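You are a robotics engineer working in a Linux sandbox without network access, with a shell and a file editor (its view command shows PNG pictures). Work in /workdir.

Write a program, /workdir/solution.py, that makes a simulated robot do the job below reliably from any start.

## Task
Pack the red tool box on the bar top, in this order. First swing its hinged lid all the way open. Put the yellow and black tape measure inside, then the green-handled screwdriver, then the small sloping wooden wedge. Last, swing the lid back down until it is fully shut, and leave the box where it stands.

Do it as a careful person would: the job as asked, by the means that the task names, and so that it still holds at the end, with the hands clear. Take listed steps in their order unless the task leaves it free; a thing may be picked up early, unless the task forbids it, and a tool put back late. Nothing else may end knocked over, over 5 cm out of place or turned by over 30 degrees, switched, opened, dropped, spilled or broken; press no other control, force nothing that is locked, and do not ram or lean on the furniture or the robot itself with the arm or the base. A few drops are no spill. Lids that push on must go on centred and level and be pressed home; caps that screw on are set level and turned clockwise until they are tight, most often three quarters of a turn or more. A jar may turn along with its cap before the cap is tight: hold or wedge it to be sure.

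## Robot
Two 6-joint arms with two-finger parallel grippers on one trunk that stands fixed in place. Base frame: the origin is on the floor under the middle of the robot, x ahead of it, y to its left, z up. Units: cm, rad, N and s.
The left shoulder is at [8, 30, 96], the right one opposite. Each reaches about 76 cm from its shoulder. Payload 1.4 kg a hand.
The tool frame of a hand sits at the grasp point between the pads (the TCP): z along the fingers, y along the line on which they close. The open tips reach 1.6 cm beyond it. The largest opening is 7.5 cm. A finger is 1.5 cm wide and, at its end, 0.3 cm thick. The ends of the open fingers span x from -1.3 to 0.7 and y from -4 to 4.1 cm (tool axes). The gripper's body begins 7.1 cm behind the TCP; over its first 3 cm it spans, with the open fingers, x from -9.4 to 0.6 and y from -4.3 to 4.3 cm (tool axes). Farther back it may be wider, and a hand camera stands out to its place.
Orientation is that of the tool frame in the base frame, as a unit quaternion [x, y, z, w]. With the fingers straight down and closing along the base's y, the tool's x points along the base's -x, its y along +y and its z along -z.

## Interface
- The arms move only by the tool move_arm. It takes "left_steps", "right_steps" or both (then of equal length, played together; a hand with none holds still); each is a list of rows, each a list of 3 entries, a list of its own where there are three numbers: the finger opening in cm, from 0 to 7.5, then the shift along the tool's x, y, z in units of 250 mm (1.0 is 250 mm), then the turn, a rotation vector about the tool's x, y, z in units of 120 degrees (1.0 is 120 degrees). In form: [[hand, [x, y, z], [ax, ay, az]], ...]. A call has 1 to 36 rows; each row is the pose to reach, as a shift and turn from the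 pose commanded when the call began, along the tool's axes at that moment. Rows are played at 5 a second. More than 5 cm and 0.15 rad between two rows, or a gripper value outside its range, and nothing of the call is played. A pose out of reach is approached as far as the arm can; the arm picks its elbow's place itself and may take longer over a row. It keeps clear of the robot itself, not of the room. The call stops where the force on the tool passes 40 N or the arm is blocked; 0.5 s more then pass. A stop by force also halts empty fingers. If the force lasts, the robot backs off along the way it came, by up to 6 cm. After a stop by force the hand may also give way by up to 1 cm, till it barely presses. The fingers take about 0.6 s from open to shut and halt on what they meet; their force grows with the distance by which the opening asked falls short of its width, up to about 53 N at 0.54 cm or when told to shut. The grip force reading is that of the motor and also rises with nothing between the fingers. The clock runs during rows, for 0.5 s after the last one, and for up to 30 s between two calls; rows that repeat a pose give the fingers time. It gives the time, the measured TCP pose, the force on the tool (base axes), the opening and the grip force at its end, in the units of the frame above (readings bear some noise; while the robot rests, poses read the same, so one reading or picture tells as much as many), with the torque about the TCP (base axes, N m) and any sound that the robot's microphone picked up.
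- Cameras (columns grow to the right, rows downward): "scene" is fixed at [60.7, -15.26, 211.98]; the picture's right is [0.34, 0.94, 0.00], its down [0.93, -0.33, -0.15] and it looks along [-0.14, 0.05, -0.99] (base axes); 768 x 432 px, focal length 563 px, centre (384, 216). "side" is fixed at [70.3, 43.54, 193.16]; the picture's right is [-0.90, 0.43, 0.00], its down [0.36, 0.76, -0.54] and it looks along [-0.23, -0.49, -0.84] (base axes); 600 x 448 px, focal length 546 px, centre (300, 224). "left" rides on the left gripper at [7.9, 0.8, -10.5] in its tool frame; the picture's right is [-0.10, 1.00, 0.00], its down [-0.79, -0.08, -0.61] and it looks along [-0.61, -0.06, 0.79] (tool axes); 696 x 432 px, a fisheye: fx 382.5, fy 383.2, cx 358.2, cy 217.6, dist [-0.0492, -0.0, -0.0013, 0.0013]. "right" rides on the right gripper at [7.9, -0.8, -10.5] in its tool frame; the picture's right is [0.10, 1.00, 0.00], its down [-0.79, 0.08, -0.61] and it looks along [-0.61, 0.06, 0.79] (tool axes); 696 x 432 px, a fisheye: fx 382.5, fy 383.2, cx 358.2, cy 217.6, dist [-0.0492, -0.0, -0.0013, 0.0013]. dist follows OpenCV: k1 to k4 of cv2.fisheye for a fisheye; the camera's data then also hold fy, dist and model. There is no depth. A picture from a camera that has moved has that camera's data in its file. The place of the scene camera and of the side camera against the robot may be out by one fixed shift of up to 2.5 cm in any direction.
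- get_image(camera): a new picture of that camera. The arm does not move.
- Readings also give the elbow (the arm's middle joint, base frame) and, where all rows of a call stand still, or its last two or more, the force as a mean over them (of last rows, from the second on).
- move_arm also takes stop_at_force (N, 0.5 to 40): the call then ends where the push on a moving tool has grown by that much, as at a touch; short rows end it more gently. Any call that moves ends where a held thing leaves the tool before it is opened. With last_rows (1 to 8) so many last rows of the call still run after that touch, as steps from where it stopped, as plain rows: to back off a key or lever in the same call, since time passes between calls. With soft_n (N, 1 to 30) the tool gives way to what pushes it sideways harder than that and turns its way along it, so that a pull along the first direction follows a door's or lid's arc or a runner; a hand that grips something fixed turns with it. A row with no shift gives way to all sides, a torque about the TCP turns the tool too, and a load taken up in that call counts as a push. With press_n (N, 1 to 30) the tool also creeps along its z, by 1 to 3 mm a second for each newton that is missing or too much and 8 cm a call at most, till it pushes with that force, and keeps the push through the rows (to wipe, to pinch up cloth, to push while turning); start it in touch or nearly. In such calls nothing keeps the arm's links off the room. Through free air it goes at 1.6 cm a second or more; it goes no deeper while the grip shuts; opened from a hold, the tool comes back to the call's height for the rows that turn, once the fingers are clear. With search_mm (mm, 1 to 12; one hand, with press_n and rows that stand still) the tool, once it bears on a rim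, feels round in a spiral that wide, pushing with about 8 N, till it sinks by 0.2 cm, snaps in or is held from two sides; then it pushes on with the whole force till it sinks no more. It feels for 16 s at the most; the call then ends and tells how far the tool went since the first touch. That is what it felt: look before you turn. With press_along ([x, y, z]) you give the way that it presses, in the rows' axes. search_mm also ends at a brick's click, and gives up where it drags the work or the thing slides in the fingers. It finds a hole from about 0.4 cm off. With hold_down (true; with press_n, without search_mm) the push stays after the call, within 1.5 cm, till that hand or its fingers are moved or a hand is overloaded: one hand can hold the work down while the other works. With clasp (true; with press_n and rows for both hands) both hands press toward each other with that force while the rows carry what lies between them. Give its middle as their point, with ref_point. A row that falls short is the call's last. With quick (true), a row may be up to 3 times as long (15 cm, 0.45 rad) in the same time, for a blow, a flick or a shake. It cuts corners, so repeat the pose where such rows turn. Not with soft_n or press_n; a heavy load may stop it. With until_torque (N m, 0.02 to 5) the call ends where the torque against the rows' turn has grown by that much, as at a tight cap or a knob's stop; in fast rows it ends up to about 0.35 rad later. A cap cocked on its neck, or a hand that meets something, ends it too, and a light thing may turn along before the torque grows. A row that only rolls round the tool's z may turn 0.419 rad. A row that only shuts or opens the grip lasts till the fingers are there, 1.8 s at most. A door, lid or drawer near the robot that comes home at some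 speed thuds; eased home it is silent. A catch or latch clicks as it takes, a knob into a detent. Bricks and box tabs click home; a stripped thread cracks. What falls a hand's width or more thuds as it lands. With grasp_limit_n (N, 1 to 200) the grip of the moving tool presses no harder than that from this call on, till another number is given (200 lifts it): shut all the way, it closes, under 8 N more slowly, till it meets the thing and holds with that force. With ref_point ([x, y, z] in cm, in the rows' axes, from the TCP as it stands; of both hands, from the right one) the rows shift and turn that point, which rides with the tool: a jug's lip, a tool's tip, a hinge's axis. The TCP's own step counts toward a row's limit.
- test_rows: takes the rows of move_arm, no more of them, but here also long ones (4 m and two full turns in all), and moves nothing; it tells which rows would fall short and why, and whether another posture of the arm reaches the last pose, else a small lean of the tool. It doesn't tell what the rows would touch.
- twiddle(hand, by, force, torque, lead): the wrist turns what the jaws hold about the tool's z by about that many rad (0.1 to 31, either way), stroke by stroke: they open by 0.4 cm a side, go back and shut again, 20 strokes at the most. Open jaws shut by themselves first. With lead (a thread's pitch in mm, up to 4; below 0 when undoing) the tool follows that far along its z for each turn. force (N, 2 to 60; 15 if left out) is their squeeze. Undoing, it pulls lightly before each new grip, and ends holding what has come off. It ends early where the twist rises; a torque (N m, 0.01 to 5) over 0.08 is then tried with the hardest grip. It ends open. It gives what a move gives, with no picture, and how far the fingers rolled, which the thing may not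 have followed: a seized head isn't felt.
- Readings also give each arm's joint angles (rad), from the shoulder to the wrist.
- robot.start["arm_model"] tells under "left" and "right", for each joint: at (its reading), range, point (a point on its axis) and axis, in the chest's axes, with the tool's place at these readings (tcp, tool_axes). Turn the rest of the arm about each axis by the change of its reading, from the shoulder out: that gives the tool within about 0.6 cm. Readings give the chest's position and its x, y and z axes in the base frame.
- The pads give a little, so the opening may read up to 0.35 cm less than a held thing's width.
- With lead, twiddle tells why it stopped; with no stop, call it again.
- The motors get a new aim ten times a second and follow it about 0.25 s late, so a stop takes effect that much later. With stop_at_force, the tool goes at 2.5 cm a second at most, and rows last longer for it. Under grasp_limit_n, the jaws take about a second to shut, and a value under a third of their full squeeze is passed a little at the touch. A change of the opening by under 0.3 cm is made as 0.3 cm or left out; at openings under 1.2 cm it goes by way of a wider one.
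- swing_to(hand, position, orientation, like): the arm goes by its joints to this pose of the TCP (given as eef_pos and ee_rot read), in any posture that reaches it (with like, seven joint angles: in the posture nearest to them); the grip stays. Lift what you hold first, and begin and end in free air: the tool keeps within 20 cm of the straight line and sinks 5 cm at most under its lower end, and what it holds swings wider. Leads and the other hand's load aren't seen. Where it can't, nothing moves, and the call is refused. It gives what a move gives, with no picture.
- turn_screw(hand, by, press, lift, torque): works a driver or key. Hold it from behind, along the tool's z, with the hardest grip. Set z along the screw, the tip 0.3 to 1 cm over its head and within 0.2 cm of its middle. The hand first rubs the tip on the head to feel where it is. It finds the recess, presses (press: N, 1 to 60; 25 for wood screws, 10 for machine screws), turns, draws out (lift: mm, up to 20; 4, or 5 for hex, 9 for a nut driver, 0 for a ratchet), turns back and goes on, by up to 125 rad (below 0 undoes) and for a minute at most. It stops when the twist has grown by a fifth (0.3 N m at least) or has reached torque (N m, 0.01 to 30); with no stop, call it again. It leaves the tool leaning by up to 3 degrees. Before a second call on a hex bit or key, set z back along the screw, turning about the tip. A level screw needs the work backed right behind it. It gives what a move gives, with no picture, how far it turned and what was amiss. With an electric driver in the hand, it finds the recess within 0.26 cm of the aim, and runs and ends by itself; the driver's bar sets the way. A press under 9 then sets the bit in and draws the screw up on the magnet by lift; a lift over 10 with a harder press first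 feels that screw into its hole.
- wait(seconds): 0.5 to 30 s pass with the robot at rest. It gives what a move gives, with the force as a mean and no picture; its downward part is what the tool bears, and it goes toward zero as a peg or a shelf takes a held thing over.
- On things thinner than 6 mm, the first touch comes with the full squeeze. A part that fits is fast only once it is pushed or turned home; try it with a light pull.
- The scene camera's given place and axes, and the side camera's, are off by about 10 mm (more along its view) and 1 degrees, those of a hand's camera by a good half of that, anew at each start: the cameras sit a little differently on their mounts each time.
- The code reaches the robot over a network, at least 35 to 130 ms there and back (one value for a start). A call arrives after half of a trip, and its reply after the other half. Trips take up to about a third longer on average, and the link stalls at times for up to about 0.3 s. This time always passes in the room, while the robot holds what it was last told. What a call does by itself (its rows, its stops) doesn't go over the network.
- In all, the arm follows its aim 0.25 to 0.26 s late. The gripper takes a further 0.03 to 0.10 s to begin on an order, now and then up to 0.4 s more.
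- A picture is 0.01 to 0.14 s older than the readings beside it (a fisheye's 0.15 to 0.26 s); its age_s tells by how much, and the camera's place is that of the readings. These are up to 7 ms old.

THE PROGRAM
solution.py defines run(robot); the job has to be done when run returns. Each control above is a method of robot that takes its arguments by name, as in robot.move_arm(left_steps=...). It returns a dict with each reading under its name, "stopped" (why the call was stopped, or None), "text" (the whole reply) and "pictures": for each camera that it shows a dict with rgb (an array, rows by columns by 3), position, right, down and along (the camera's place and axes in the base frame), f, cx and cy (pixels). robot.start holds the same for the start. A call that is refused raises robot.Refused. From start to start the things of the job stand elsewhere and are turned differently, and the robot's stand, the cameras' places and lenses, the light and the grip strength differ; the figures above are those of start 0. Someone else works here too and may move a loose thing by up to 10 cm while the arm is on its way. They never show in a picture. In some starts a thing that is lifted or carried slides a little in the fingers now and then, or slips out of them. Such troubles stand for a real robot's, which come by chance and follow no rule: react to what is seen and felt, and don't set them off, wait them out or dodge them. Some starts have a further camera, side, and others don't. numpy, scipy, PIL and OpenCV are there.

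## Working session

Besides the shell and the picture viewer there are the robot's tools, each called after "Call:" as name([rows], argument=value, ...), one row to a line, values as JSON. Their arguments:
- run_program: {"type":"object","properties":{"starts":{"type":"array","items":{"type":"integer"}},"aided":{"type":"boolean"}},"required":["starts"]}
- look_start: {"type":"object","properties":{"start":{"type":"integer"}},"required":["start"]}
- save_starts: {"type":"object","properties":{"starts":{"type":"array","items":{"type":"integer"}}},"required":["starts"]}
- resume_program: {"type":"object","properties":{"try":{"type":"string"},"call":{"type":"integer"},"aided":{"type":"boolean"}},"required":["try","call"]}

Start 0 reads:
clock: 0.0
left_eef_pos: [30.35, 29.96, 103.14]
left_ee_rot: [0.005, 1.0, 0.002, -0.007]
left_wrist_force: [-0.8, 0.2, -1.0]
left_ft_torque: [0.01, 0.03, 0.03]
left_gripper_width: 7.5
left_grip_force: 0.1
left_joint angles: [0.005, 0.087, 0.0, 1.532, 1.536, 1.574, -0.005]
left_elbow: [10.29, 30.01, 122.29]
right_eef_pos: [23.67, -46.29, 103.44]
right_ee_rot: [0.003, 1.0, -0.004, -0.001]
right_wrist_force: [-0.1, -0.3, 0.6]
right_ft_torque: [0.01, 0.01, 0.02]
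right_gripper_width: 7.5
right_grip_force: 0.0
right_joint angles: [-0.632, 0.024, 0.0, 1.585, 1.529, 1.578, -0.627]
right_elbow: [8.09, -31.57, 122.41]
chest position: [-0.0, 0.0, 95.99]
chest axes: [[1.0, 0.0, 0.0], [0.0, 1.0, 0.0], [0.0, 0.0, 1.0]]
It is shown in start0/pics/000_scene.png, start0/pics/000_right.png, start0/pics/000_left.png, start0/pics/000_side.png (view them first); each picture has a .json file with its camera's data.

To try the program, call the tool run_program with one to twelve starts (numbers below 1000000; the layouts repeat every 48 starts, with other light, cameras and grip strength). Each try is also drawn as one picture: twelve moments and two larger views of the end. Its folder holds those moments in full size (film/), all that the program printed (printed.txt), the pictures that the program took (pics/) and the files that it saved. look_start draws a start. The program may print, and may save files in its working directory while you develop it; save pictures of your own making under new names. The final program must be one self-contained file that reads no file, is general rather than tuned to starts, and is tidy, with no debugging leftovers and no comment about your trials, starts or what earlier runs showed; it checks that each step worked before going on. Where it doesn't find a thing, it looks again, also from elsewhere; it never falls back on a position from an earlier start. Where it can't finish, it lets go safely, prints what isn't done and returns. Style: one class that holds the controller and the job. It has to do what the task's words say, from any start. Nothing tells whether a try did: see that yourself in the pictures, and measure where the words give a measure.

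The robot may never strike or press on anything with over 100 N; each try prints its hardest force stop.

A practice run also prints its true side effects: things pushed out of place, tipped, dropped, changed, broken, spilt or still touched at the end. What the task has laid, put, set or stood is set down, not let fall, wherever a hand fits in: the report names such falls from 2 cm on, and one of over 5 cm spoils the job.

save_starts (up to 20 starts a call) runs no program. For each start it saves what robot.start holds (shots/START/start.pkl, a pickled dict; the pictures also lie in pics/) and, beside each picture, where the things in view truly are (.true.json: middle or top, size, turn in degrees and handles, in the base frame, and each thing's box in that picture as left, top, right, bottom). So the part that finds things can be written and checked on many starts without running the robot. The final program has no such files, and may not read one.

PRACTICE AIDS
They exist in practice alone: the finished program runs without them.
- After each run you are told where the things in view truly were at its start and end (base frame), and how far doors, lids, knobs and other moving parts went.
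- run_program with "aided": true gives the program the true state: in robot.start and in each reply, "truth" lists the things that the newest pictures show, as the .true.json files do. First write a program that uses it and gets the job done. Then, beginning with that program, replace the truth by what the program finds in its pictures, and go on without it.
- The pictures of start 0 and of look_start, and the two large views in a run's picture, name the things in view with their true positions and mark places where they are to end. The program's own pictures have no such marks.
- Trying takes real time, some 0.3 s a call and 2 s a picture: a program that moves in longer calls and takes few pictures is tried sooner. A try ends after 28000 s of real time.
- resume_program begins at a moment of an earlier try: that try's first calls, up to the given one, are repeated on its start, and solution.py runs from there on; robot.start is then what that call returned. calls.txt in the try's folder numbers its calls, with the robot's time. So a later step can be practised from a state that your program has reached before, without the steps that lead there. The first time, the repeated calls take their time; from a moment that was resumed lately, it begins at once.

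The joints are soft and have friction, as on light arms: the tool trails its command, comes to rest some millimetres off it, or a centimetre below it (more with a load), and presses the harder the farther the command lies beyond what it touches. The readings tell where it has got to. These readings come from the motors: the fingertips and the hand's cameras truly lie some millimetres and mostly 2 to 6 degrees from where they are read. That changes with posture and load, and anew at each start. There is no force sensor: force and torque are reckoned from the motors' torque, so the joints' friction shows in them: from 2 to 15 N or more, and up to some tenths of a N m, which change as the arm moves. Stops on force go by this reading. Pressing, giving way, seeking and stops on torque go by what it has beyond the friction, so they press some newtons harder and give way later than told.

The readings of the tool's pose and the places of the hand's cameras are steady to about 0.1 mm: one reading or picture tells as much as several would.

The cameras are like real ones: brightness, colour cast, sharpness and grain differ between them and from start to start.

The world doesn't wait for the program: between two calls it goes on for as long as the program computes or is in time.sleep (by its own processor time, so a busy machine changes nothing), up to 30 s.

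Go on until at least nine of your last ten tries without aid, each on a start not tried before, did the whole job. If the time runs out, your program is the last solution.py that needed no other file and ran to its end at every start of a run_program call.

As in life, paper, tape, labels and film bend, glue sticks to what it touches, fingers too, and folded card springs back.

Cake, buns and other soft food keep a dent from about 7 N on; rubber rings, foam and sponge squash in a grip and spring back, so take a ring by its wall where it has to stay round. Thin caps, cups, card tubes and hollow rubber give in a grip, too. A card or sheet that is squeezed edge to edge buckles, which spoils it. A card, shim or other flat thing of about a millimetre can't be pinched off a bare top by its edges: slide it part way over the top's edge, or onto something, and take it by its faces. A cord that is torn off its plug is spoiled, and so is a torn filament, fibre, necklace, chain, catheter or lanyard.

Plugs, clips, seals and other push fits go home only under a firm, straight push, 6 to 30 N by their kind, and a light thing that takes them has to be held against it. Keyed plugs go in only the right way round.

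```bash
cd /workdir; ls -laR . | head -50; nproc; free -g; python3 -c "import numpy, scipy, cv2, PIL; print(numpy.__version__, scipy.__version__, cv2.__version__, PIL.__version__)"; python3 --version; pip list 2>/dev/null
```

```text
.:
total 16
drwxr-xr-x  4 agent agent 4096 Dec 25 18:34 .
drwxr-xr-x 22 root  root  4096 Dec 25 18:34 ..
drwxr-xr-x  2 agent agent 4096 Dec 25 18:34 pics
drwxr-xr-x  3 agent agent 4096 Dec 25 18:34 start0

./pics:
total 8
drwxr-xr-x 2 agent agent 4096 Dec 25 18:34 .
drwxr-xr-x 4 agent agent 4096 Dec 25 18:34 ..

./start0:
total 12
drwxr-xr-x 3 agent agent 4096 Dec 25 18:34 .
drwxr-xr-x 4 agent agent 4096 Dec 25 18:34 ..
drwxr-xr-x 2 agent agent 4096 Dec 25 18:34 pics

./start0/pics:
total 1852
drwxr-xr-x 2 agent agent   4096 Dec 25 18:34 .
drwxr-xr-x 3 agent agent   4096 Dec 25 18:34 ..
-rw-r--r-- 1 agent agent    271 Jan  1  1970 000_left.json
-rw-r--r-- 1 agent agent 485381 Jan  1  1970 000_left.png
-rw-r--r-- 1 agent agent    269 Jan  1  1970 000_right.json
-rw-r--r-- 1 agent agent 472615 Jan  1  1970 000_right.png
-rw-r--r-- 1 agent agent    194 Jan  1  1970 000_scene.json
-rw-r--r-- 1 agent agent 443103 Jan  1  1970 000_scene.png
-rw-r--r-- 1 agent agent    195 Jan  1  1970 000_side.json
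-rw-r--r-- 1 agent agent 460370 Jan  1  1970 000_side.png
2
               total        used        free      shared  buff/cache   available
Mem:               3           0           3           0           0           3
Swap:              0           0           0
2.3.5 1.16.1 4.12.0 12.3.0
Python 3.13.15
```

View /workdir/start0/pics/000_scene.png

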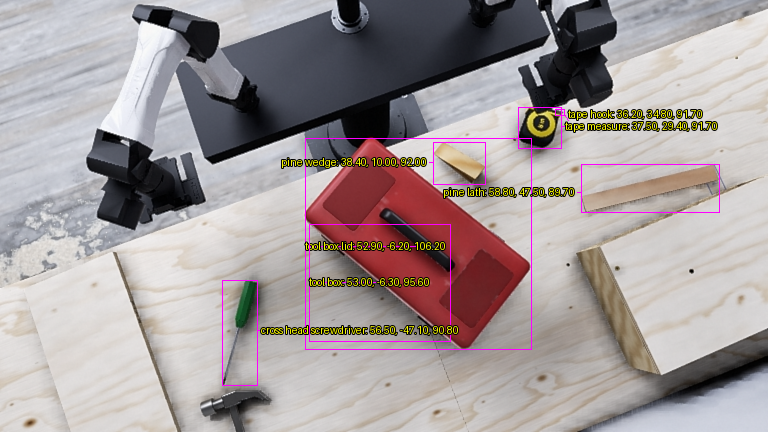

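View /workdir/start0/pics/000_side.png

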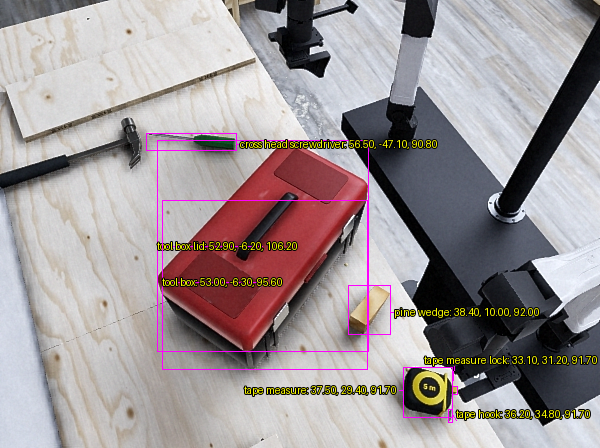

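View /workdir/start0/pics/000_left.png

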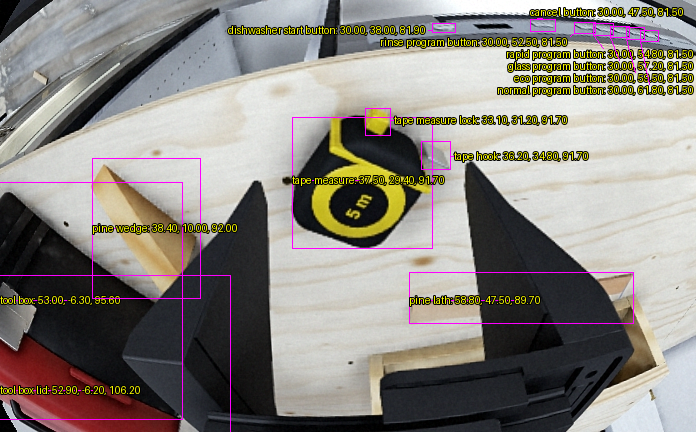

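View /workdir/start0/pics/000_right.png

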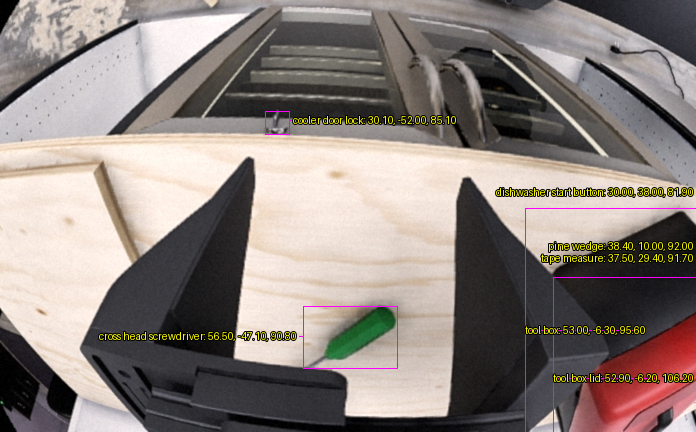

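Call:
save_starts(starts=[0,1,2,3,4,5,6,7,8,9,10,11,12,13,14,15,16,17,18,19])

```text
shots/0: start.pkl, pics/000_scene.true.json, pics/000_right.true.json, pics/000_left.true.json, pics/000_side.true.json
shots/1: start.pkl, pics/000_scene.true.json, pics/000_right.true.json, pics/000_left.true.json, pics/000_side.true.json
shots/2: start.pkl, pics/000_scene.true.json, pics/000_right.true.json, pics/000_left.true.json, pics/000_side.true.json
shots/3: start.pkl, pics/000_scene.true.json, pics/000_right.true.json, pics/000_left.true.json, pics/000_side.true.json
shots/4: start.pkl, pics/000_scene.true.json, pics/000_right.true.json, pics/000_left.true.json, pics/000_side.true.json
shots/5: start.pkl, pics/000_scene.true.json, pics/000_right.true.json, pics/000_left.true.json, pics/000_side.true.json
shots/6: start.pkl, pics/000_scene.true.json, pics/000_right.true.json, pics/000_left.true.json, pics/000_side.true.json
shots/7: start.pkl, pics/000_scene.true.json, pics/000_right.true.json, pics/000_left.true.json, pics/000_side.true.json
shots/8: start.pkl, pics/000_scene.true.json, pics/000_right.true.json, pics/000_left.true.json, pics/000_side.true.json
shots/9: start.pkl, pics/000_scene.true.json, pics/000_right.true.json, pics/000_left.true.json, pics/000_side.true.json
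shots/10: start.pkl, pics/000_scene.true.json, pics/000_right.true.json, pics/000_left.true.json, pics/000_side.true.json
shots/11: start.pkl, pics/000_scene.true.json, pics/000_right.true.json, pics/000_left.true.json, pics/000_side.true.json
shots/12: start.pkl, pics/000_scene.true.json, pics/000_right.true.json, pics/000_left.true.json, pics/000_side.true.json
shots/13: start.pkl, pics/000_scene.true.json, pics/000_right.true.json, pics/000_left.true.json, pics/000_side.true.json
shots/14: start.pkl, pics/000_scene.true.json, pics/000_right.true.json, pics/000_left.true.json, pics/000_side.true.json
shots/15: start.pkl, pics/000_scene.true.json, pics/000_right.true.json, pics/000_left.true.json, pics/000_side.true.json
shots/16: start.pkl, pics/000_scene.true.json, pics/000_right.true.json, pics/000_left.true.json, pics/000_side.true.json
shots/17: start.pkl, pics/000_scene.true.json, pics/000_right.true.json, pics/000_left.true.json, pics/000_side.true.json
shots/18: start.pkl, pics/000_scene.true.json, pics/000_right.true.json, pics/000_left.true.json, pics/000_side.true.json
shots/19: start.pkl, pics/000_scene.true.json, pics/000_right.true.json, pics/000_left.true.json, pics/000_side.true.json
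```

```bash
cd /workdir; cat start0/pics/*.json; ls -R shots | head -40
```

```text
{"position": [22.6, 30.73, 113.76], "right": [0.1063, 0.9943, 0.0015], "down": [0.7945, -0.0859, 0.6012], "along": [0.5979, -0.0628, -0.7992], "f": 382.5, "cx": 358.2, "cy": 217.6, "fy": 383.2, "dist": [-0.0492, -0.0, -0.0013, 0.0013], "model": "fisheye", "age_s": 0.242}{"position": [15.69, -46.99, 113.95], "right": [-0.0931, 0.9956, -0.0088], "down": [0.7885, 0.0791, 0.61], "along": [0.608, 0.0499, -0.7924], "f": 382.5, "cx": 358.2, "cy": 217.6, "fy": 383.2, "dist": [-0.0492, -0.0, -0.0013, 0.0013], "model": "fisheye", "age_s": 0.25}{"position": [60.7, -15.26, 211.98], "right": [0.338, 0.9411, 0.0], "down": [0.9303, -0.3341, -0.1517], "along": [-0.1427, 0.0513, -0.9884], "f": 562.8, "cx": 384.0, "cy": 216.0, "age_s": 0.035}{"position": [70.3, 43.54, 193.16], "right": [-0.9018, 0.4322, 0.0], "down": [0.3637, 0.7588, -0.5404], "along": [-0.2336, -0.4873, -0.8414], "f": 546.2, "cx": 300.0, "cy": 224.0, "age_s": 0.047}shots:
0
1
10
11
12
13
14
15
16
17
18
19
2
3
4
5
6
7
8
9

shots/0:
pics
start.pkl

shots/0/pics:
000_left.json
000_left.png
000_left.true.json
000_right.json
000_right.png
000_right.true.json
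000_scene.json
000_scene.png
000_scene.true.json
000_side.json
000_side.png
000_side.true.json
```

Call:
save_starts(starts=[20,21,22,23,24,25,26,27,28,29,30,31,32,33,34,35,36,37,38,39])

```text
shots/20: start.pkl, pics/000_scene.true.json, pics/000_right.true.json, pics/000_left.true.json, pics/000_side.true.json
shots/21: start.pkl, pics/000_scene.true.json, pics/000_right.true.json, pics/000_left.true.json, pics/000_side.true.json
shots/22: start.pkl, pics/000_scene.true.json, pics/000_right.true.json, pics/000_left.true.json, pics/000_side.true.json
shots/23: start.pkl, pics/000_scene.true.json, pics/000_right.true.json, pics/000_left.true.json, pics/000_side.true.json
shots/24: start.pkl, pics/000_scene.true.json, pics/000_right.true.json, pics/000_left.true.json, pics/000_side.true.json
shots/25: start.pkl, pics/000_scene.true.json, pics/000_right.true.json, pics/000_left.true.json, pics/000_side.true.json
shots/26: start.pkl, pics/000_scene.true.json, pics/000_right.true.json, pics/000_left.true.json, pics/000_side.true.json
shots/27: start.pkl, pics/000_scene.true.json, pics/000_right.true.json, pics/000_left.true.json, pics/000_side.true.json
shots/28: start.pkl, pics/000_scene.true.json, pics/000_right.true.json, pics/000_left.true.json, pics/000_side.true.json
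shots/29: start.pkl, pics/000_scene.true.json, pics/000_right.true.json, pics/000_left.true.json, pics/000_side.true.json
shots/30: start.pkl, pics/000_scene.true.json, pics/000_right.true.json, pics/000_left.true.json, pics/000_side.true.json
shots/31: start.pkl, pics/000_scene.true.json, pics/000_right.true.json, pics/000_left.true.json, pics/000_side.true.json
shots/32: start.pkl, pics/000_scene.true.json, pics/000_right.true.json, pics/000_left.true.json, pics/000_side.true.json
shots/33: start.pkl, pics/000_scene.true.json, pics/000_right.true.json, pics/000_left.true.json, pics/000_side.true.json
shots/34: start.pkl, pics/000_scene.true.json, pics/000_right.true.json, pics/000_left.true.json, pics/000_side.true.json
shots/35: start.pkl, pics/000_scene.true.json, pics/000_right.true.json, pics/000_left.true.json, pics/000_side.true.json
shots/36: start.pkl, pics/000_scene.true.json, pics/000_right.true.json, pics/000_left.true.json, pics/000_side.true.json
shots/37: start.pkl, pics/000_scene.true.json, pics/000_right.true.json, pics/000_left.true.json, pics/000_side.true.json
shots/38: start.pkl, pics/000_scene.true.json, pics/000_right.true.json, pics/000_left.true.json, pics/000_side.true.json
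shots/39: start.pkl, pics/000_scene.true.json, pics/000_right.true.json, pics/000_left.true.json, pics/000_side.true.json
```

Call:
save_starts(starts=[40,41,42,43,44,45,46,47])

```text
shots/40: start.pkl, pics/000_scene.true.json, pics/000_right.true.json, pics/000_left.true.json, pics/000_side.true.json
shots/41: start.pkl, pics/000_scene.true.json, pics/000_right.true.json, pics/000_left.true.json, pics/000_side.true.json
shots/42: start.pkl, pics/000_scene.true.json, pics/000_right.true.json, pics/000_left.true.json, pics/000_side.true.json
shots/43: start.pkl, pics/000_scene.true.json, pics/000_right.true.json, pics/000_left.true.json, pics/000_side.true.json
shots/44: start.pkl, pics/000_scene.true.json, pics/000_right.true.json, pics/000_left.true.json, pics/000_side.true.json
shots/45: start.pkl, pics/000_scene.true.json, pics/000_right.true.json, pics/000_left.true.json, pics/000_side.true.json
shots/46: start.pkl, pics/000_scene.true.json, pics/000_right.true.json, pics/000_left.true.json, pics/000_side.true.json
shots/47: start.pkl, pics/000_scene.true.json, pics/000_right.true.json, pics/000_left.true.json, pics/000_side.true.json
```

```bash
cd /workdir; cat shots/0/pics/000_scene.true.json; echo; cat shots/0/pics/000_left.true.json; echo; python3 -c "
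import pickle
s=pickle.load(open('shots/0/start.pkl','rb'))
for k,v in s.items():
    if k=='pictures':
        for c,p in v.items():
            print(c,{a:(b if a!='rgb' else b.shape) for a,b in p.items()})
    else: print(k,':',v)
"
```

```text
{"time_s": 0.0, "things": [{"name": "tool box lid", "centre": [52.9, -6.2, 106.2], "handles": [[47.6, 3.0, 102.5]], "moves": "turns", "axis": [0.87, 0.5, 0.0], "pivot": [58.3, -15.5, 101.9], "now": -0.0, "shut_open": [0.0, 105.0], "box": [305, 138, 531, 349]}, {"name": "tape measure", "centre": [37.5, 29.4, 91.7], "size": [8.2, 7.2, 4.4], "yaw": 143.0, "tilt": 0, "foot_top_z": [89.5, 93.9], "box": [518, 107, 561, 148]}, {"name": "tool box", "centre": [53.0, -6.3, 95.6], "size": [40.0, 20.8, 12.3], "yaw": -150.0, "tilt": 0, "foot_top_z": [89.5, 101.8], "box": [309, 224, 450, 341]}, {"name": "cross head screwdriver", "centre": [56.5, -47.1, 90.8], "size": [22.0, 2.6, 2.6], "yaw": -34.0, "tilt": 0, "foot_top_z": [89.5, 92.0], "box": [222, 280, 257, 385]}, {"name": "pine wedge", "centre": [38.4, 10.0, 92.0], "size": [11.0, 3.6, 5.0], "yaw": 30.0, "tilt": 0, "foot_top_z": [89.5, 94.5], "box": [433, 142, 485, 184]}, {"name": "tape measure lock", "centre": [33.1, 31.2, 91.7], "handles": [[33.0, 31.3, 91.7]], "moves": "slides", "axis": [0.6, 0.8, 0.0], "now": 0.0, "shut_open": [0.0, 1.3]}, {"name": "tape hook", "centre": [36.2, 34.8, 91.7], "handles": [[36.4, 35.0, 91.7]], "moves": "slides", "axis": [-0.8, 0.6, 0.0], "now": -0.0, "shut_open": [0.0, 60.0], "box": [555, 109, 564, 115]}, {"name": "cooler door lock", "centre": [30.1, -52.0, 85.1], "handles": [[29.5, -52.0, 85.1]], "moves": "turns", "axis": [1.0, 0.0, 0.0], "pivot": [30.5, -52.0, 85.1], "now": 0.0, "shut_open": [90.0, 0.0]}, {"name": "dishwasher start button", "centre": [30.0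, 38.0, 81.9], "handles": [[29.9, 38.0, 81.9]], "moves": "slides", "axis": [1.0, 0.0, 0.0], "now": -0.0, "shut_open": [0.0, 0.2]}, {"name": "cancel button", "centre": [30.0, 47.5, 81.5], "handles": [[29.9, 47.5, 81.5]], "moves": "slides", "axis": [1.0, 0.0, 0.0], "now": -0.0, "shut_open": [0.0, 0.2]}, {"name": "rinse program button", "centre": [30.0, 52.5, 81.5], "handles": [[29.9, 52.5, 81.5]], "moves": "slides", "axis": [1.0, 0.0, 0.0], "now": -0.0, "shut_open": [0.0, 0.2]}, {"name": "rapid program button", "centre": [30.0, 54.8, 81.5], "handles": [[29.9, 54.8, 81.5]], "moves": "slides", "axis": [1.0, 0.0, 0.0], "now": -0.0, "shut_open": [0.0, 0.2]}, {"name": "glass program button", "centre": [30.0, 57.2, 81.5], "handles": [[29.9, 57.2, 81.5]], "moves": "slides", "axis": [1.0, 0.0, 0.0], "now": -0.0, "shut_open": [0.0, 0.2]}, {"name": "pine lath", "centre": [58.8, 47.5, 89.7], "size": [30.5, 3.6, 0.5], "yaw": -97.0, "tilt": 0, "foot_top_z": [89.5, 90.0], "box": [581, 164, 719, 212]}, {"name": "eco program button", "centre": [30.0, 59.5, 81.5], "handles": [[29.9, 59.5, 81.5]], "moves": "slides", "axis": [1.0, 0.0, 0.0], "now": -0.0, "shut_open": [0.0, 0.2]}, {"name": "normal program button", "centre": [30.0, 61.8, 81.5], "handles": [[29.9, 61.8, 81.5]], "moves": "slides", "axis": [1.0, 0.0, 0.0], "now": -0.0, "shut_open": [0.0, 0.2]}]}
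{"time_s": 0.0, "things": [{"name": "tool box lid", "centre": [52.9, -6.2, 106.2], "handles": [[47.6, 3.0, 102.5]], "moves": "turns", "axis": [0.87, 0.5, 0.0], "pivot": [58.3, -15.5, 101.9], "now": -0.0, "shut_open": [0.0, 105.0], "box": [-46, 275, 230, 501]}, {"name": "tape measure", "centre": [37.5, 29.4, 91.7], "size": [8.2, 7.2, 4.4], "yaw": 143.0, "tilt": 0, "foot_top_z": [89.5, 93.9], "box": [292, 117, 432, 248]}, {"name": "tool box", "centre": [53.0, -6.3, 95.6], "size": [40.0, 20.8, 12.3], "yaw": -150.0, "tilt": 0, "foot_top_z": [89.5, 101.8], "box": [-48, 182, 182, 419]}, {"name": "cross head screwdriver", "centre": [56.5, -47.1, 90.8], "size": [22.0, 2.6, 2.6], "yaw": -34.0, "tilt": 0, "foot_top_z": [89.5, 92.0]}, {"name": "pine wedge", "centre": [38.4, 10.0, 92.0], "size": [11.0, 3.6, 5.0], "yaw": 30.0, "tilt": 0, "foot_top_z": [89.5, 94.5], "box": [92, 158, 200, 298]}, {"name": "tape measure lock", "centre": [33.1, 31.2, 91.7], "handles": [[33.0, 31.3, 91.7]], "moves": "slides", "axis": [0.6, 0.8, 0.0], "now": 0.0, "shut_open": [0.0, 1.3], "box": [365, 108, 390, 135]}, {"name": "tape hook", "centre": [36.2, 34.8, 91.7], "handles": [[36.4, 35.0, 91.7]], "moves": "slides", "axis": [-0.8, 0.6, 0.0], "now": -0.0, "shut_open": [0.0, 60.0], "box": [421, 141, 450, 169]}, {"name": "cooler door lock", "centre": [30.1, -52.0, 85.1], "handles": [[29.5, -52.0, 85.1]], "moves": "turns", "axis": [1.0, 0.0, 0.0], "pivot": [30.5, -52.0, 85.1], "now": 0.0, "shut_open": [90.0, 0.0]}, {"name": "dishwasher start button", "centre": [30.0, 38.0, 81.9], "handles": [[29.9, 38.0, 81.9]], "moves": "slides", "axis": [1.0, 0.0, 0.0], "now": -0.0, "shut_open": [0.0, 0.2], "box": [432, 23, 455, 32]}, {"name": "cancel button", "centre": [30.0, 47.5, 81.5], "handles": [[29.9, 47.5, 81.5]],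 "moves": "slides", "axis": [1.0, 0.0, 0.0], "now": -0.0, "shut_open": [0.0, 0.2], "box": [530, 19, 555, 31]}, {"name": "rinse program button", "centre": [30.0, 52.5, 81.5], "handles": [[29.9, 52.5, 81.5]], "moves": "slides", "axis": [1.0, 0.0, 0.0], "now": -0.0, "shut_open": [0.0, 0.2], "box": [574, 22, 595, 33]}, {"name": "rapid program button", "centre": [30.0, 54.8, 81.5], "handles": [[29.9, 54.8, 81.5]], "moves": "slides", "axis": [1.0, 0.0, 0.0], "now": -0.0, "shut_open": [0.0, 0.2], "box": [593, 23, 613, 35]}, {"name": "glass program button", "centre": [30.0, 57.2, 81.5], "handles": [[29.9, 57.2, 81.5]], "moves": "slides", "axis": [1.0, 0.0, 0.0], "now": -0.0, "shut_open": [0.0, 0.2], "box": [610, 26, 629, 37]}, {"name": "pine lath", "centre": [58.8, 47.5, 89.7], "size": [30.5, 3.6, 0.5], "yaw": -97.0, "tilt": 0, "foot_top_z": [89.5, 90.0], "box": [409, 272, 633, 323]}, {"name": "eco program button", "centre": [30.0, 59.5, 81.5], "handles": [[29.9, 59.5, 81.5]], "moves": "slides", "axis": [1.0, 0.0, 0.0], "now": -0.0, "shut_open": [0.0, 0.2], "box": [626, 27, 644, 39]}, {"name": "normal program button", "centre": [30.0, 61.8, 81.5], "handles": [[29.9, 61.8, 81.5]], "moves": "slides", "axis": [1.0, 0.0, 0.0], "now": -0.0, "shut_open": [0.0, 0.2], "box": [640, 30, 658, 41]}]}
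stopped : None
text : clock: 0.0
left_eef_pos: [30.35, 29.96, 103.14]
left_ee_rot: [0.005, 1.0, 0.002, -0.007]
left_wrist_force: [-0.8, 0.2, -1.0]
left_ft_torque: [0.01, 0.03, 0.03]
left_gripper_width: 7.5
left_grip_force: 0.1
left_joint angles: [0.005, 0.087, 0.0, 1.532, 1.536, 1.574, -0.005]
left_elbow: [10.29, 30.01, 122.29]
right_eef_pos: [23.67, -46.29, 103.44]
right_ee_rot: [0.003, 1.0, -0.004, -0.001]
right_wrist_force: [-0.1, -0.3, 0.6]
right_ft_torque: [0.01, 0.01, 0.02]
right_gripper_width: 7.5
right_grip_force: 0.0
right_joint angles: [-0.632, 0.024, 0.0, 1.585, 1.529, 1.578, -0.627]
right_elbow: [8.09, -31.57, 122.41]
chest position: [-0.0, 0.0, 95.99]
chest axes: [[1.0, 0.0, 0.0], [0.0, 1.0, 0.0], [0.0, 0.0, 1.0]]
clock : 0.0
left_eef_pos : [30.35, 29.96, 103.14]
left_ee_rot : [0.005, 1.0, 0.002, -0.007]
left_wrist_force : [-0.8, 0.2, -1.0]
left_ft_torque : [0.01, 0.03, 0.03]
left_gripper_width : 7.5
left_grip_force : 0.1
left_joint angles : [0.005, 0.087, 0.0, 1.532, 1.536, 1.574, -0.005]
left_elbow : [10.29, 30.01, 122.29]
right_eef_pos : [23.67, -46.29, 103.44]
right_ee_rot : [0.003, 1.0, -0.004, -0.001]
right_wrist_force : [-0.1, -0.3, 0.6]
right_ft_torque : [0.01, 0.01, 0.02]
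right_gripper_width : 7.5
right_grip_force : 0.0
right_joint angles : [-0.632, 0.024, 0.0, 1.585, 1.529, 1.578, -0.627]
right_elbow : [8.09, -31.57, 122.41]
chest position : [-0.0, 0.0, 95.99]
chest axes : [[1.0, 0.0, 0.0], [0.0, 1.0, 0.0], [0.0, 0.0, 1.0]]
scene {'position': array([ 60.7 , -15.26, 211.98]), 'right': array([0.338 , 0.9411, 0.    ]), 'down': array([ 0.9303, -0.3341, -0.1517]), 'along': array([-0.1427,  0.0513, -0.9884]), 'f': 562.8, 'cx': 384.0, 'cy': 216.0, 'age_s': 0.035, 'rgb': (432, 768, 3)}
right {'position': array([ 15.69, -46.99, 113.95]), 'right': array([-0.0931,  0.9956, -0.0088]), 'down': array([0.7885, 0.0791, 0.61  ]), 'along': array([ 0.608 ,  0.0499, -0.7924]), 'f': 382.5, 'cx': 358.2, 'cy': 217.6, 'fy': 383.2, 'dist': array([-0.0492, -0.    , -0.0013,  0.0013]), 'model': 'fisheye', 'age_s': 0.25, 'rgb': (432, 696, 3)}
left {'position': array([ 22.6 ,  30.73, 113.76]), 'right': array([0.1063, 0.9943, 0.0015]), 'down': array([ 0.7945, -0.0859,  0.6012]), 'along': array([ 0.5979, -0.0628, -0.7992]), 'f': 382.5, 'cx': 358.2, 'cy': 217.6, 'fy': 383.2, 'dist': array([-0.0492, -0.    , -0.0013,  0.0013]), 'model': 'fisheye', 'age_s': 0.242, 'rgb': (432, 696, 3)}
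side {'position': array([ 70.3 ,  43.54, 193.16]), 'right': array([-0.9018,  0.4322,  0.    ]), 'down': array([ 0.3637,  0.7588, -0.5404]), 'along': array([-0.2336, -0.4873, -0.8414]), 'f': 546.2, 'cx': 300.0, 'cy': 224.0, 'age_s': 0.047, 'rgb': (448, 600, 3)}
arm_model : {'left': {'at': [0.00454, 0.08727, 0.0, 1.5317, 1.53589, 1.57376, -0.00524], 'range': [[-2.58309, 3.01942], [-1.53589, 2.05949], [0.0, 0.0], [0.03491, 3.05433], [-1.53589, 1.53589], [0.03491, 3.10669], [-2.05949, 2.05949]], 'point': [[6.0, 30.0, -4.09], [8.0, 29.99, 0.0], [8.0, 29.99, 0.0], [10.3, 29.98, 26.3], [35.06, 29.87, 31.11], [38.91, 29.85, 23.66], [34.92, 29.88, 20.18]], 'axis': [[0.0, 0.0, -1.0], [0.0045, 1.0, 0.0], [0.0, 0.0, 0.0], [0.0045, 1.0, 0.0], [0.0045, 1.0, 0.0], [0.9999, -0.0045, -0.0133], [0.0132, -0.003, 0.9999]], 'slides': [False, False, False, False, False, False, False], 'tcp': [30.35, 29.96, 7.14], 'tool_axes': [[-0.9999, 0.0097, 0.0133], [0.0097, 0.9999, 0.0029], [-0.0132, 0.003, -0.9999]]}, 'right': {'at': [-0.63198, 0.02391, 0.0, 1.58441, 1.52926, 1.57848, -0.62675], 'range': [[-2.58309, 3.01942], [-1.53589, 2.05949], [0.0, 0.0], [0.03491, 3.05433], [-1.53589, 1.53589], [0.03491, 3.10669], [-2.05949, 2.05949]], 'point': [[6.0, -30.0, -4.09], [7.62, -31.18, 0.0], [7.62, -31.18, 0.0], [8.12, -31.55, 26.39], [28.06, -46.15, 31.47], [31.27, -48.5, 24.09], [28.08, -46.2, 20.54]], 'axis': [[0.0, 0.0, 1.0], [0.5907, 0.8069, 0.0], [0.0, 0.0, 0.0], [0.5907, 0.8069, 0.0], [0.5907, 0.8069, 0.0], [-0.8069, 0.5907, -0.0041], [-0.0013, -0.0086, -1.0]], 'slides': [False, False, False, False, False, False, False], 'tcp': [23.66, -46.29, 7.45], 'tool_axes': [[-1.0, 0.0052, 0.0012], [0.0051, 1.0, -0.0086], [-0.0013, -0.0086, -1.0]]}}
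```

```bash
cd /workdir; mkdir -p dev; cat > dev/common.py <<'E'
import pickle, json, glob, numpy as np, os
def load(n):
    return pickle.load(open(f'/workdir/shots/{n}/start.pkl','rb'))
def truth(n):
    T={}
    for f in sorted(glob.glob(f'/workdir/shots/{n}/pics/*.true.json')):
        for t in json.load(open(f))['things']:
            T.setdefault(t['name'],t)
    return T
E
cat > dev/list.py <<'E'
from common import *
names=set()
for n in range(48):
    s=load(n);T=truth(n)
    names|=set(T)
    b=T['tool box'];l=T['tool box lid']
    def f(k):
        t=T.get(k)
        if t is None: return 'none'
        return '%5.1f %5.1f %5.1f y%4d'%(*t['centre'],t['yaw'])
    print(n,'box',f('tool box'),'|tape',f('tape measure'),'|sd',f('cross head screwdriver'),'|wedge',f('pine wedge'), list(s['pictures']) if 'pictures' in s else [k for k in ('scene','side') if k in s])
print(names)
for n in range(48):
    s=load(n);T=truth(n)
    print(n,[T[k].get('size') for k in ('tool box','tape measure','cross head screwdriver','pine wedge') if k in T], T['tool box']['foot_top_z'], s['left_eef_pos'], s['right_eef_pos'], s['chest position'], s['scene']['position'],s['scene']['rgb'].shape, s['scene']['f'])
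E
cd dev; python3 list.py
```

```text
0 box  53.0  -6.3  95.6 y-150 |tape  37.5  29.4  91.7 y 143 |sd  56.5 -47.1  90.8 y -34 |wedge  38.4  10.0  92.0 y  30 ['scene', 'right', 'left', 'side']
1 box  63.0   1.8  95.6 y-150 |tape  58.8  28.7  91.7 y-101 |sd  55.5 -27.8  90.8 y -24 |wedge  48.4  18.0  92.0 y  30 ['scene', 'right', 'left', 'side']
2 box  53.0  -3.1  95.6 y-150 |tape  56.5  26.1  91.7 y -69 |sd  42.3 -38.0  90.8 y-161 |wedge  38.4  13.2  92.0 y  30 ['scene', 'right', 'left', 'side']
3 box  68.0 -10.9  95.6 y-150 |tape  55.5  28.8  91.7 y 142 |sd  73.2 -41.3  90.8 y  -3 |wedge  53.4   5.4  92.0 y  30 ['scene', 'right', 'left', 'side']
4 box  63.0   0.9  95.6 y-150 |tape  43.9  28.7  91.7 y  49 |sd  49.1 -37.3  90.8 y -18 |wedge  48.4  17.1  92.0 y  30 ['scene', 'right', 'left', 'side']
5 box  63.0  -0.2  95.6 y-150 |tape  53.3  43.0  91.7 y -18 |sd  55.3 -39.8  90.8 y -24 |wedge  48.4  16.1  92.0 y  30 ['scene', 'right', 'left', 'side']
6 box  58.0   1.5  95.6 y-150 |tape  61.8  30.3  91.7 y  25 |sd  52.5 -30.2  90.8 y  31 |wedge  43.4  17.8  92.0 y  30 ['scene', 'right', 'left', 'side']
7 box  58.0  -1.1  95.6 y-150 |tape  57.5  36.1  91.7 y-130 |sd  52.0 -49.2  90.8 y -24 |wedge  43.4  15.2  92.0 y  30 ['scene', 'right', 'left', 'side']
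8 box  58.0  -2.3  95.6 y-150 |tape  41.3  27.0  91.7 y 111 |sd  61.2 -43.5  90.8 y -40 |wedge  43.4  13.9  92.0 y  30 ['scene', 'right', 'left', 'side']
9 box  63.0  -6.4  95.6 y-150 |tape  43.8  26.2  91.7 y  93 |sd  44.3 -47.9  90.8 y -91 |wedge  48.4   9.9  92.0 y  30 ['scene', 'right', 'left', 'side']
10 box  58.0  10.8  95.6 y-150 |tape  46.6  51.2  91.7 y 144 |sd  48.9 -25.7  90.8 y 146 |wedge  43.4  27.1  92.0 y  30 ['scene', 'right', 'left', 'side']
11 box  58.0  -7.9  95.6 y-150 |tape  50.5  31.8  91.7 y  75 |sd  49.8 -39.2  90.8 y 127 |wedge  43.4   8.3  92.0 y  30 ['scene', 'right', 'left', 'side']
12 box  58.0  -7.9  95.6 y-150 |tape  45.1  28.2  91.7 y  73 |sd  57.5 -49.4  90.8 y -60 |wedge  43.4   8.4  92.0 y  30 ['scene', 'right', 'left', 'side']
13 box  63.0   4.1  95.6 y-150 |tape  45.1  43.3  91.7 y  38 |sd  57.3 -31.0  90.8 y 105 |wedge  48.4  20.4  92.0 y  30 ['scene', 'right', 'left', 'side']
14 box  68.0  -9.9  95.6 y-150 |tape  52.0  28.7  91.7 y-176 |sd  54.6 -44.6  90.8 y 164 |wedge  53.4   6.4  92.0 y  30 ['scene', 'right', 'left', 'side']
15 box  68.0  -4.8  95.6 y-150 |tape  63.7  34.3  91.7 y-108 |sd  73.5 -38.4  90.8 y  11 |wedge  53.4  11.5  92.0 y  30 ['scene', 'right', 'left', 'side']
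16 box  58.0   7.3  95.6 y-150 |tape  47.4  40.8  91.7 y-162 |sd  48.1 -25.5  90.8 y-130 |wedge  43.4  23.6  92.0 y  30 ['scene', 'right', 'left', 'side']
17 box  64.6   2.0  95.6 y-150 |tape  49.8  32.5  91.7 y  38 |sd  50.8 -31.6  90.8 y-108 |wedge  50.0  18.3  92.0 y  30 ['scene', 'right', 'left', 'side']
18 box  53.0   2.5  95.6 y-150 |tape  54.0  32.5  91.7 y  53 |sd  45.2 -33.2  90.8 y-126 |wedge  38.4  18.8  92.0 y  30 ['scene', 'right', 'left', 'side']
19 box  58.0   0.4  95.6 y-150 |tape  48.6  43.4  91.7 y 152 |sd  51.2 -44.9  90.8 y -44 |wedge  43.4  16.7  92.0 y  30 ['scene', 'right', 'left', 'side']
20 box  58.0  -8.1  95.6 y-150 |tape  40.0  30.4  91.7 y  46 |sd  54.1 -38.6  90.8 y   3 |wedge  43.4   8.2  92.0 y  30 ['scene', 'right', 'left', 'side']
21 box  58.0   7.0  95.6 y-150 |tape  49.0  37.9  91.7 y -15 |sd  42.4 -23.9  90.8 y 134 |wedge  43.4  23.3  92.0 y  30 ['scene', 'right', 'left', 'side']
22 box  63.0  -2.0  95.6 y-150 |tape  55.5  35.3  91.7 y -94 |sd  50.6 -36.9  90.8 y -84 |wedge  48.4  14.3  92.0 y  30 ['scene', 'right', 'left', 'side']
23 box  58.0  13.3  95.6 y-150 |tape  53.9  47.6  91.7 y -40 |sd  56.7 -23.0  90.8 y  42 |wedge  43.4  29.6  92.0 y  30 ['scene', 'right', 'left', 'side']
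24 box  58.0   7.4  95.6 y-150 |tape  39.7  46.7  91.7 y-107 |sd  44.8 -37.6  90.8 y -56 |wedge  43.4  23.7  92.0 y  30 ['scene', 'right', 'left', 'side']
25 box  68.0  -9.3  95.6 y-150 |tape  55.0  26.4  91.7 y -85 |sd  55.2 -41.0  90.8 y -27 |wedge  53.4   7.0  92.0 y  30 ['scene', 'right', 'left', 'side']
26 box  68.0  -8.2  95.6 y-150 |tape  51.2  31.4  91.7 y-107 |sd  75.7 -38.2  90.8 y -33 |wedge  53.4   8.1  92.0 y  30 ['scene', 'right', 'left', 'side']
27 box  63.0  -3.9  95.6 y-150 |tape  66.6  30.2  91.7 y-105 |sd  60.0 -34.3  90.8 y  44 |wedge  48.4  12.3  92.0 y  30 ['scene', 'right', 'left', 'side']
28 box  63.0  -2.2  95.6 y-150 |tape  55.2  37.5  91.7 y  -8 |sd  42.8 -40.2  90.8 y -95 |wedge  48.4  14.1  92.0 y  30 ['scene', 'right', 'left', 'side']
29 box  63.0  -2.2  95.6 y-150 |tape  63.5  34.7  91.7 y 121 |sd  45.2 -44.2  90.8 y-103 |wedge  48.4  14.1  92.0 y  30 ['scene', 'right', 'left', 'side']
30 box  58.0   5.7  95.6 y-150 |tape  53.3  33.1  91.7 y -57 |sd  51.4 -30.5  90.8 y -90 |wedge  43.4  22.0  92.0 y  30 ['scene', 'right', 'left', 'side']
31 box  53.0  -4.4  95.6 y-150 |tape  57.5  25.5  91.7 y  26 |sd  47.8 -40.9  90.8 y  47 |wedge  38.4  11.9  92.0 y  30 ['scene', 'right', 'left', 'side']
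32 box  58.0  14.1  95.6 y-150 |tape  46.2  48.4  91.7 y  56 |sd  70.5 -17.9  90.8 y -10 |wedge  43.4  30.4  92.0 y  30 ['scene', 'right', 'left', 'side']
33 box  53.0   2.6  95.6 y-150 |tape  46.0  41.2  91.7 y-163 |sd  45.0 -28.7  90.8 y -76 |wedge  38.4  18.8  92.0 y  30 ['scene', 'right', 'left', 'side']
34 box  63.0  -1.1  95.6 y-150 |tape  53.7  26.4  91.7 y-132 |sd  60.5 -39.6  90.8 y -44 |wedge  48.4  15.2  92.0 y  30 ['scene', 'right', 'left', 'side']
35 box  58.0   7.0  95.6 y-150 |tape  45.9  45.7  91.7 y 131 |sd  49.1 -26.9  90.8 y 126 |wedge  43.4  23.3  92.0 y  30 ['scene', 'right', 'left', 'side']
36 box  58.0  10.4  95.6 y-150 |tape  53.1  38.4  91.7 y  22 |sd  50.8 -33.8  90.8 y   7 |wedge  43.4  26.7  92.0 y  30 ['scene', 'right', 'left', 'side']
37 box  59.6   2.0  95.6 y-150 |tape  59.4  38.3  91.7 y   5 |sd  62.8 -39.0  90.8 y -37 |wedge  45.0  18.3  92.0 y  30 ['scene', 'right', 'left', 'side']
38 box  68.0 -11.6  95.6 y-150 |tape  54.5  22.7  91.7 y-151 |sd  57.9 -41.3  90.8 y -34 |wedge  53.4   4.6  92.0 y  30 ['scene', 'right', 'left', 'side']
39 box  63.0  14.2  95.6 y-150 |tape  57.3  46.8  91.7 y-120 |sd  55.4 -13.6  90.8 y  18 |wedge  48.4  30.5  92.0 y  30 ['scene', 'right', 'left', 'side']
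40 box  63.0  17.8  95.6 y-150 |tape  47.9  55.9  91.7 y 169 |sd  68.0 -15.4  90.8 y  -8 |wedge  48.4  34.1  92.0 y  30 ['scene', 'right', 'left', 'side']
41 box  63.0  15.2  95.6 y-150 |tape  49.4  43.8  91.7 y -53 |sd  50.4 -29.9  90.8 y-134 |wedge  48.4  31.5  92.0 y  30 ['scene', 'right', 'left', 'side']
42 box  63.0  19.5  95.6 y-150 |tape  59.8  59.6  91.7 y -69 |sd  47.0 -13.8  90.8 y  61 |wedge  48.4  35.8  92.0 y  30 ['scene', 'right', 'left', 'side']
43 box  58.0   5.1  95.6 y-150 |tape  50.0  36.6  91.7 y-137 |sd  51.3 -30.2  90.8 y -65 |wedge  43.4  21.4  92.0 y  30 ['scene', 'right', 'left', 'side']
44 box  58.0   8.9  95.6 y-150 |tape  58.3  43.3  91.7 y-173 |sd  62.7 -33.9  90.8 y -56 |wedge  43.4  25.2  92.0 y  30 ['scene', 'right', 'left', 'side']
45 box  68.0  -3.6  95.6 y-150 |tape  58.7  29.5  91.7 y 109 |sd  60.3 -42.1  90.8 y-124 |wedge  53.4  12.7  92.0 y  30 ['scene', 'right', 'left', 'side']
46 box  68.0  -9.8  95.6 y-150 |tape  56.5  28.5  91.7 y 101 |sd  56.3 -39.4  90.8 y-175 |wedge  53.4   6.5  92.0 y  30 ['scene', 'right', 'left', 'side']
47 box  53.0   5.0  95.6 y-150 |tape  51.7  34.9  91.7 y  23 |sd  49.8 -39.2  90.8 y-115 |wedge  38.4  21.3  92.0 y  30 ['scene', 'right', 'left', 'side']
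{'cooler wine door', 'tape measure lock', 'cross head screwdriver', 'beer bottle', 'tool box lid', 'rapid program button', 'cancel button', 'dishwasher start button', 'tool box', 'rinse program button', 'plywood offcut', 'heavy program button', 'tape hook', 'glass program button', 'cooler door lock', 'cooler can door', 'eco program button', 'normal program button', 'tape measure', 'drink can', 'pine wedge', 'pine lath', 'mixer bottle', 'cooler top wine rack'}Traceback (most recent call last):
  File "/workdir/dev/list.py", line 15, in <module>
    print(n,[T[k].get('size') for k in ('tool box','tape measure','cross head screwdriver','pine wedge') if k in T], T['tool box']['foot_top_z'], s['left_eef_pos'], s['right_eef_pos'], s['chest position'], s['scene']['position'],s['scene']['rgb'].shape, s['scene']['f'])
                                                                                                                                                                                                              ~^^^^^^^^^
KeyError: 'scene'
```

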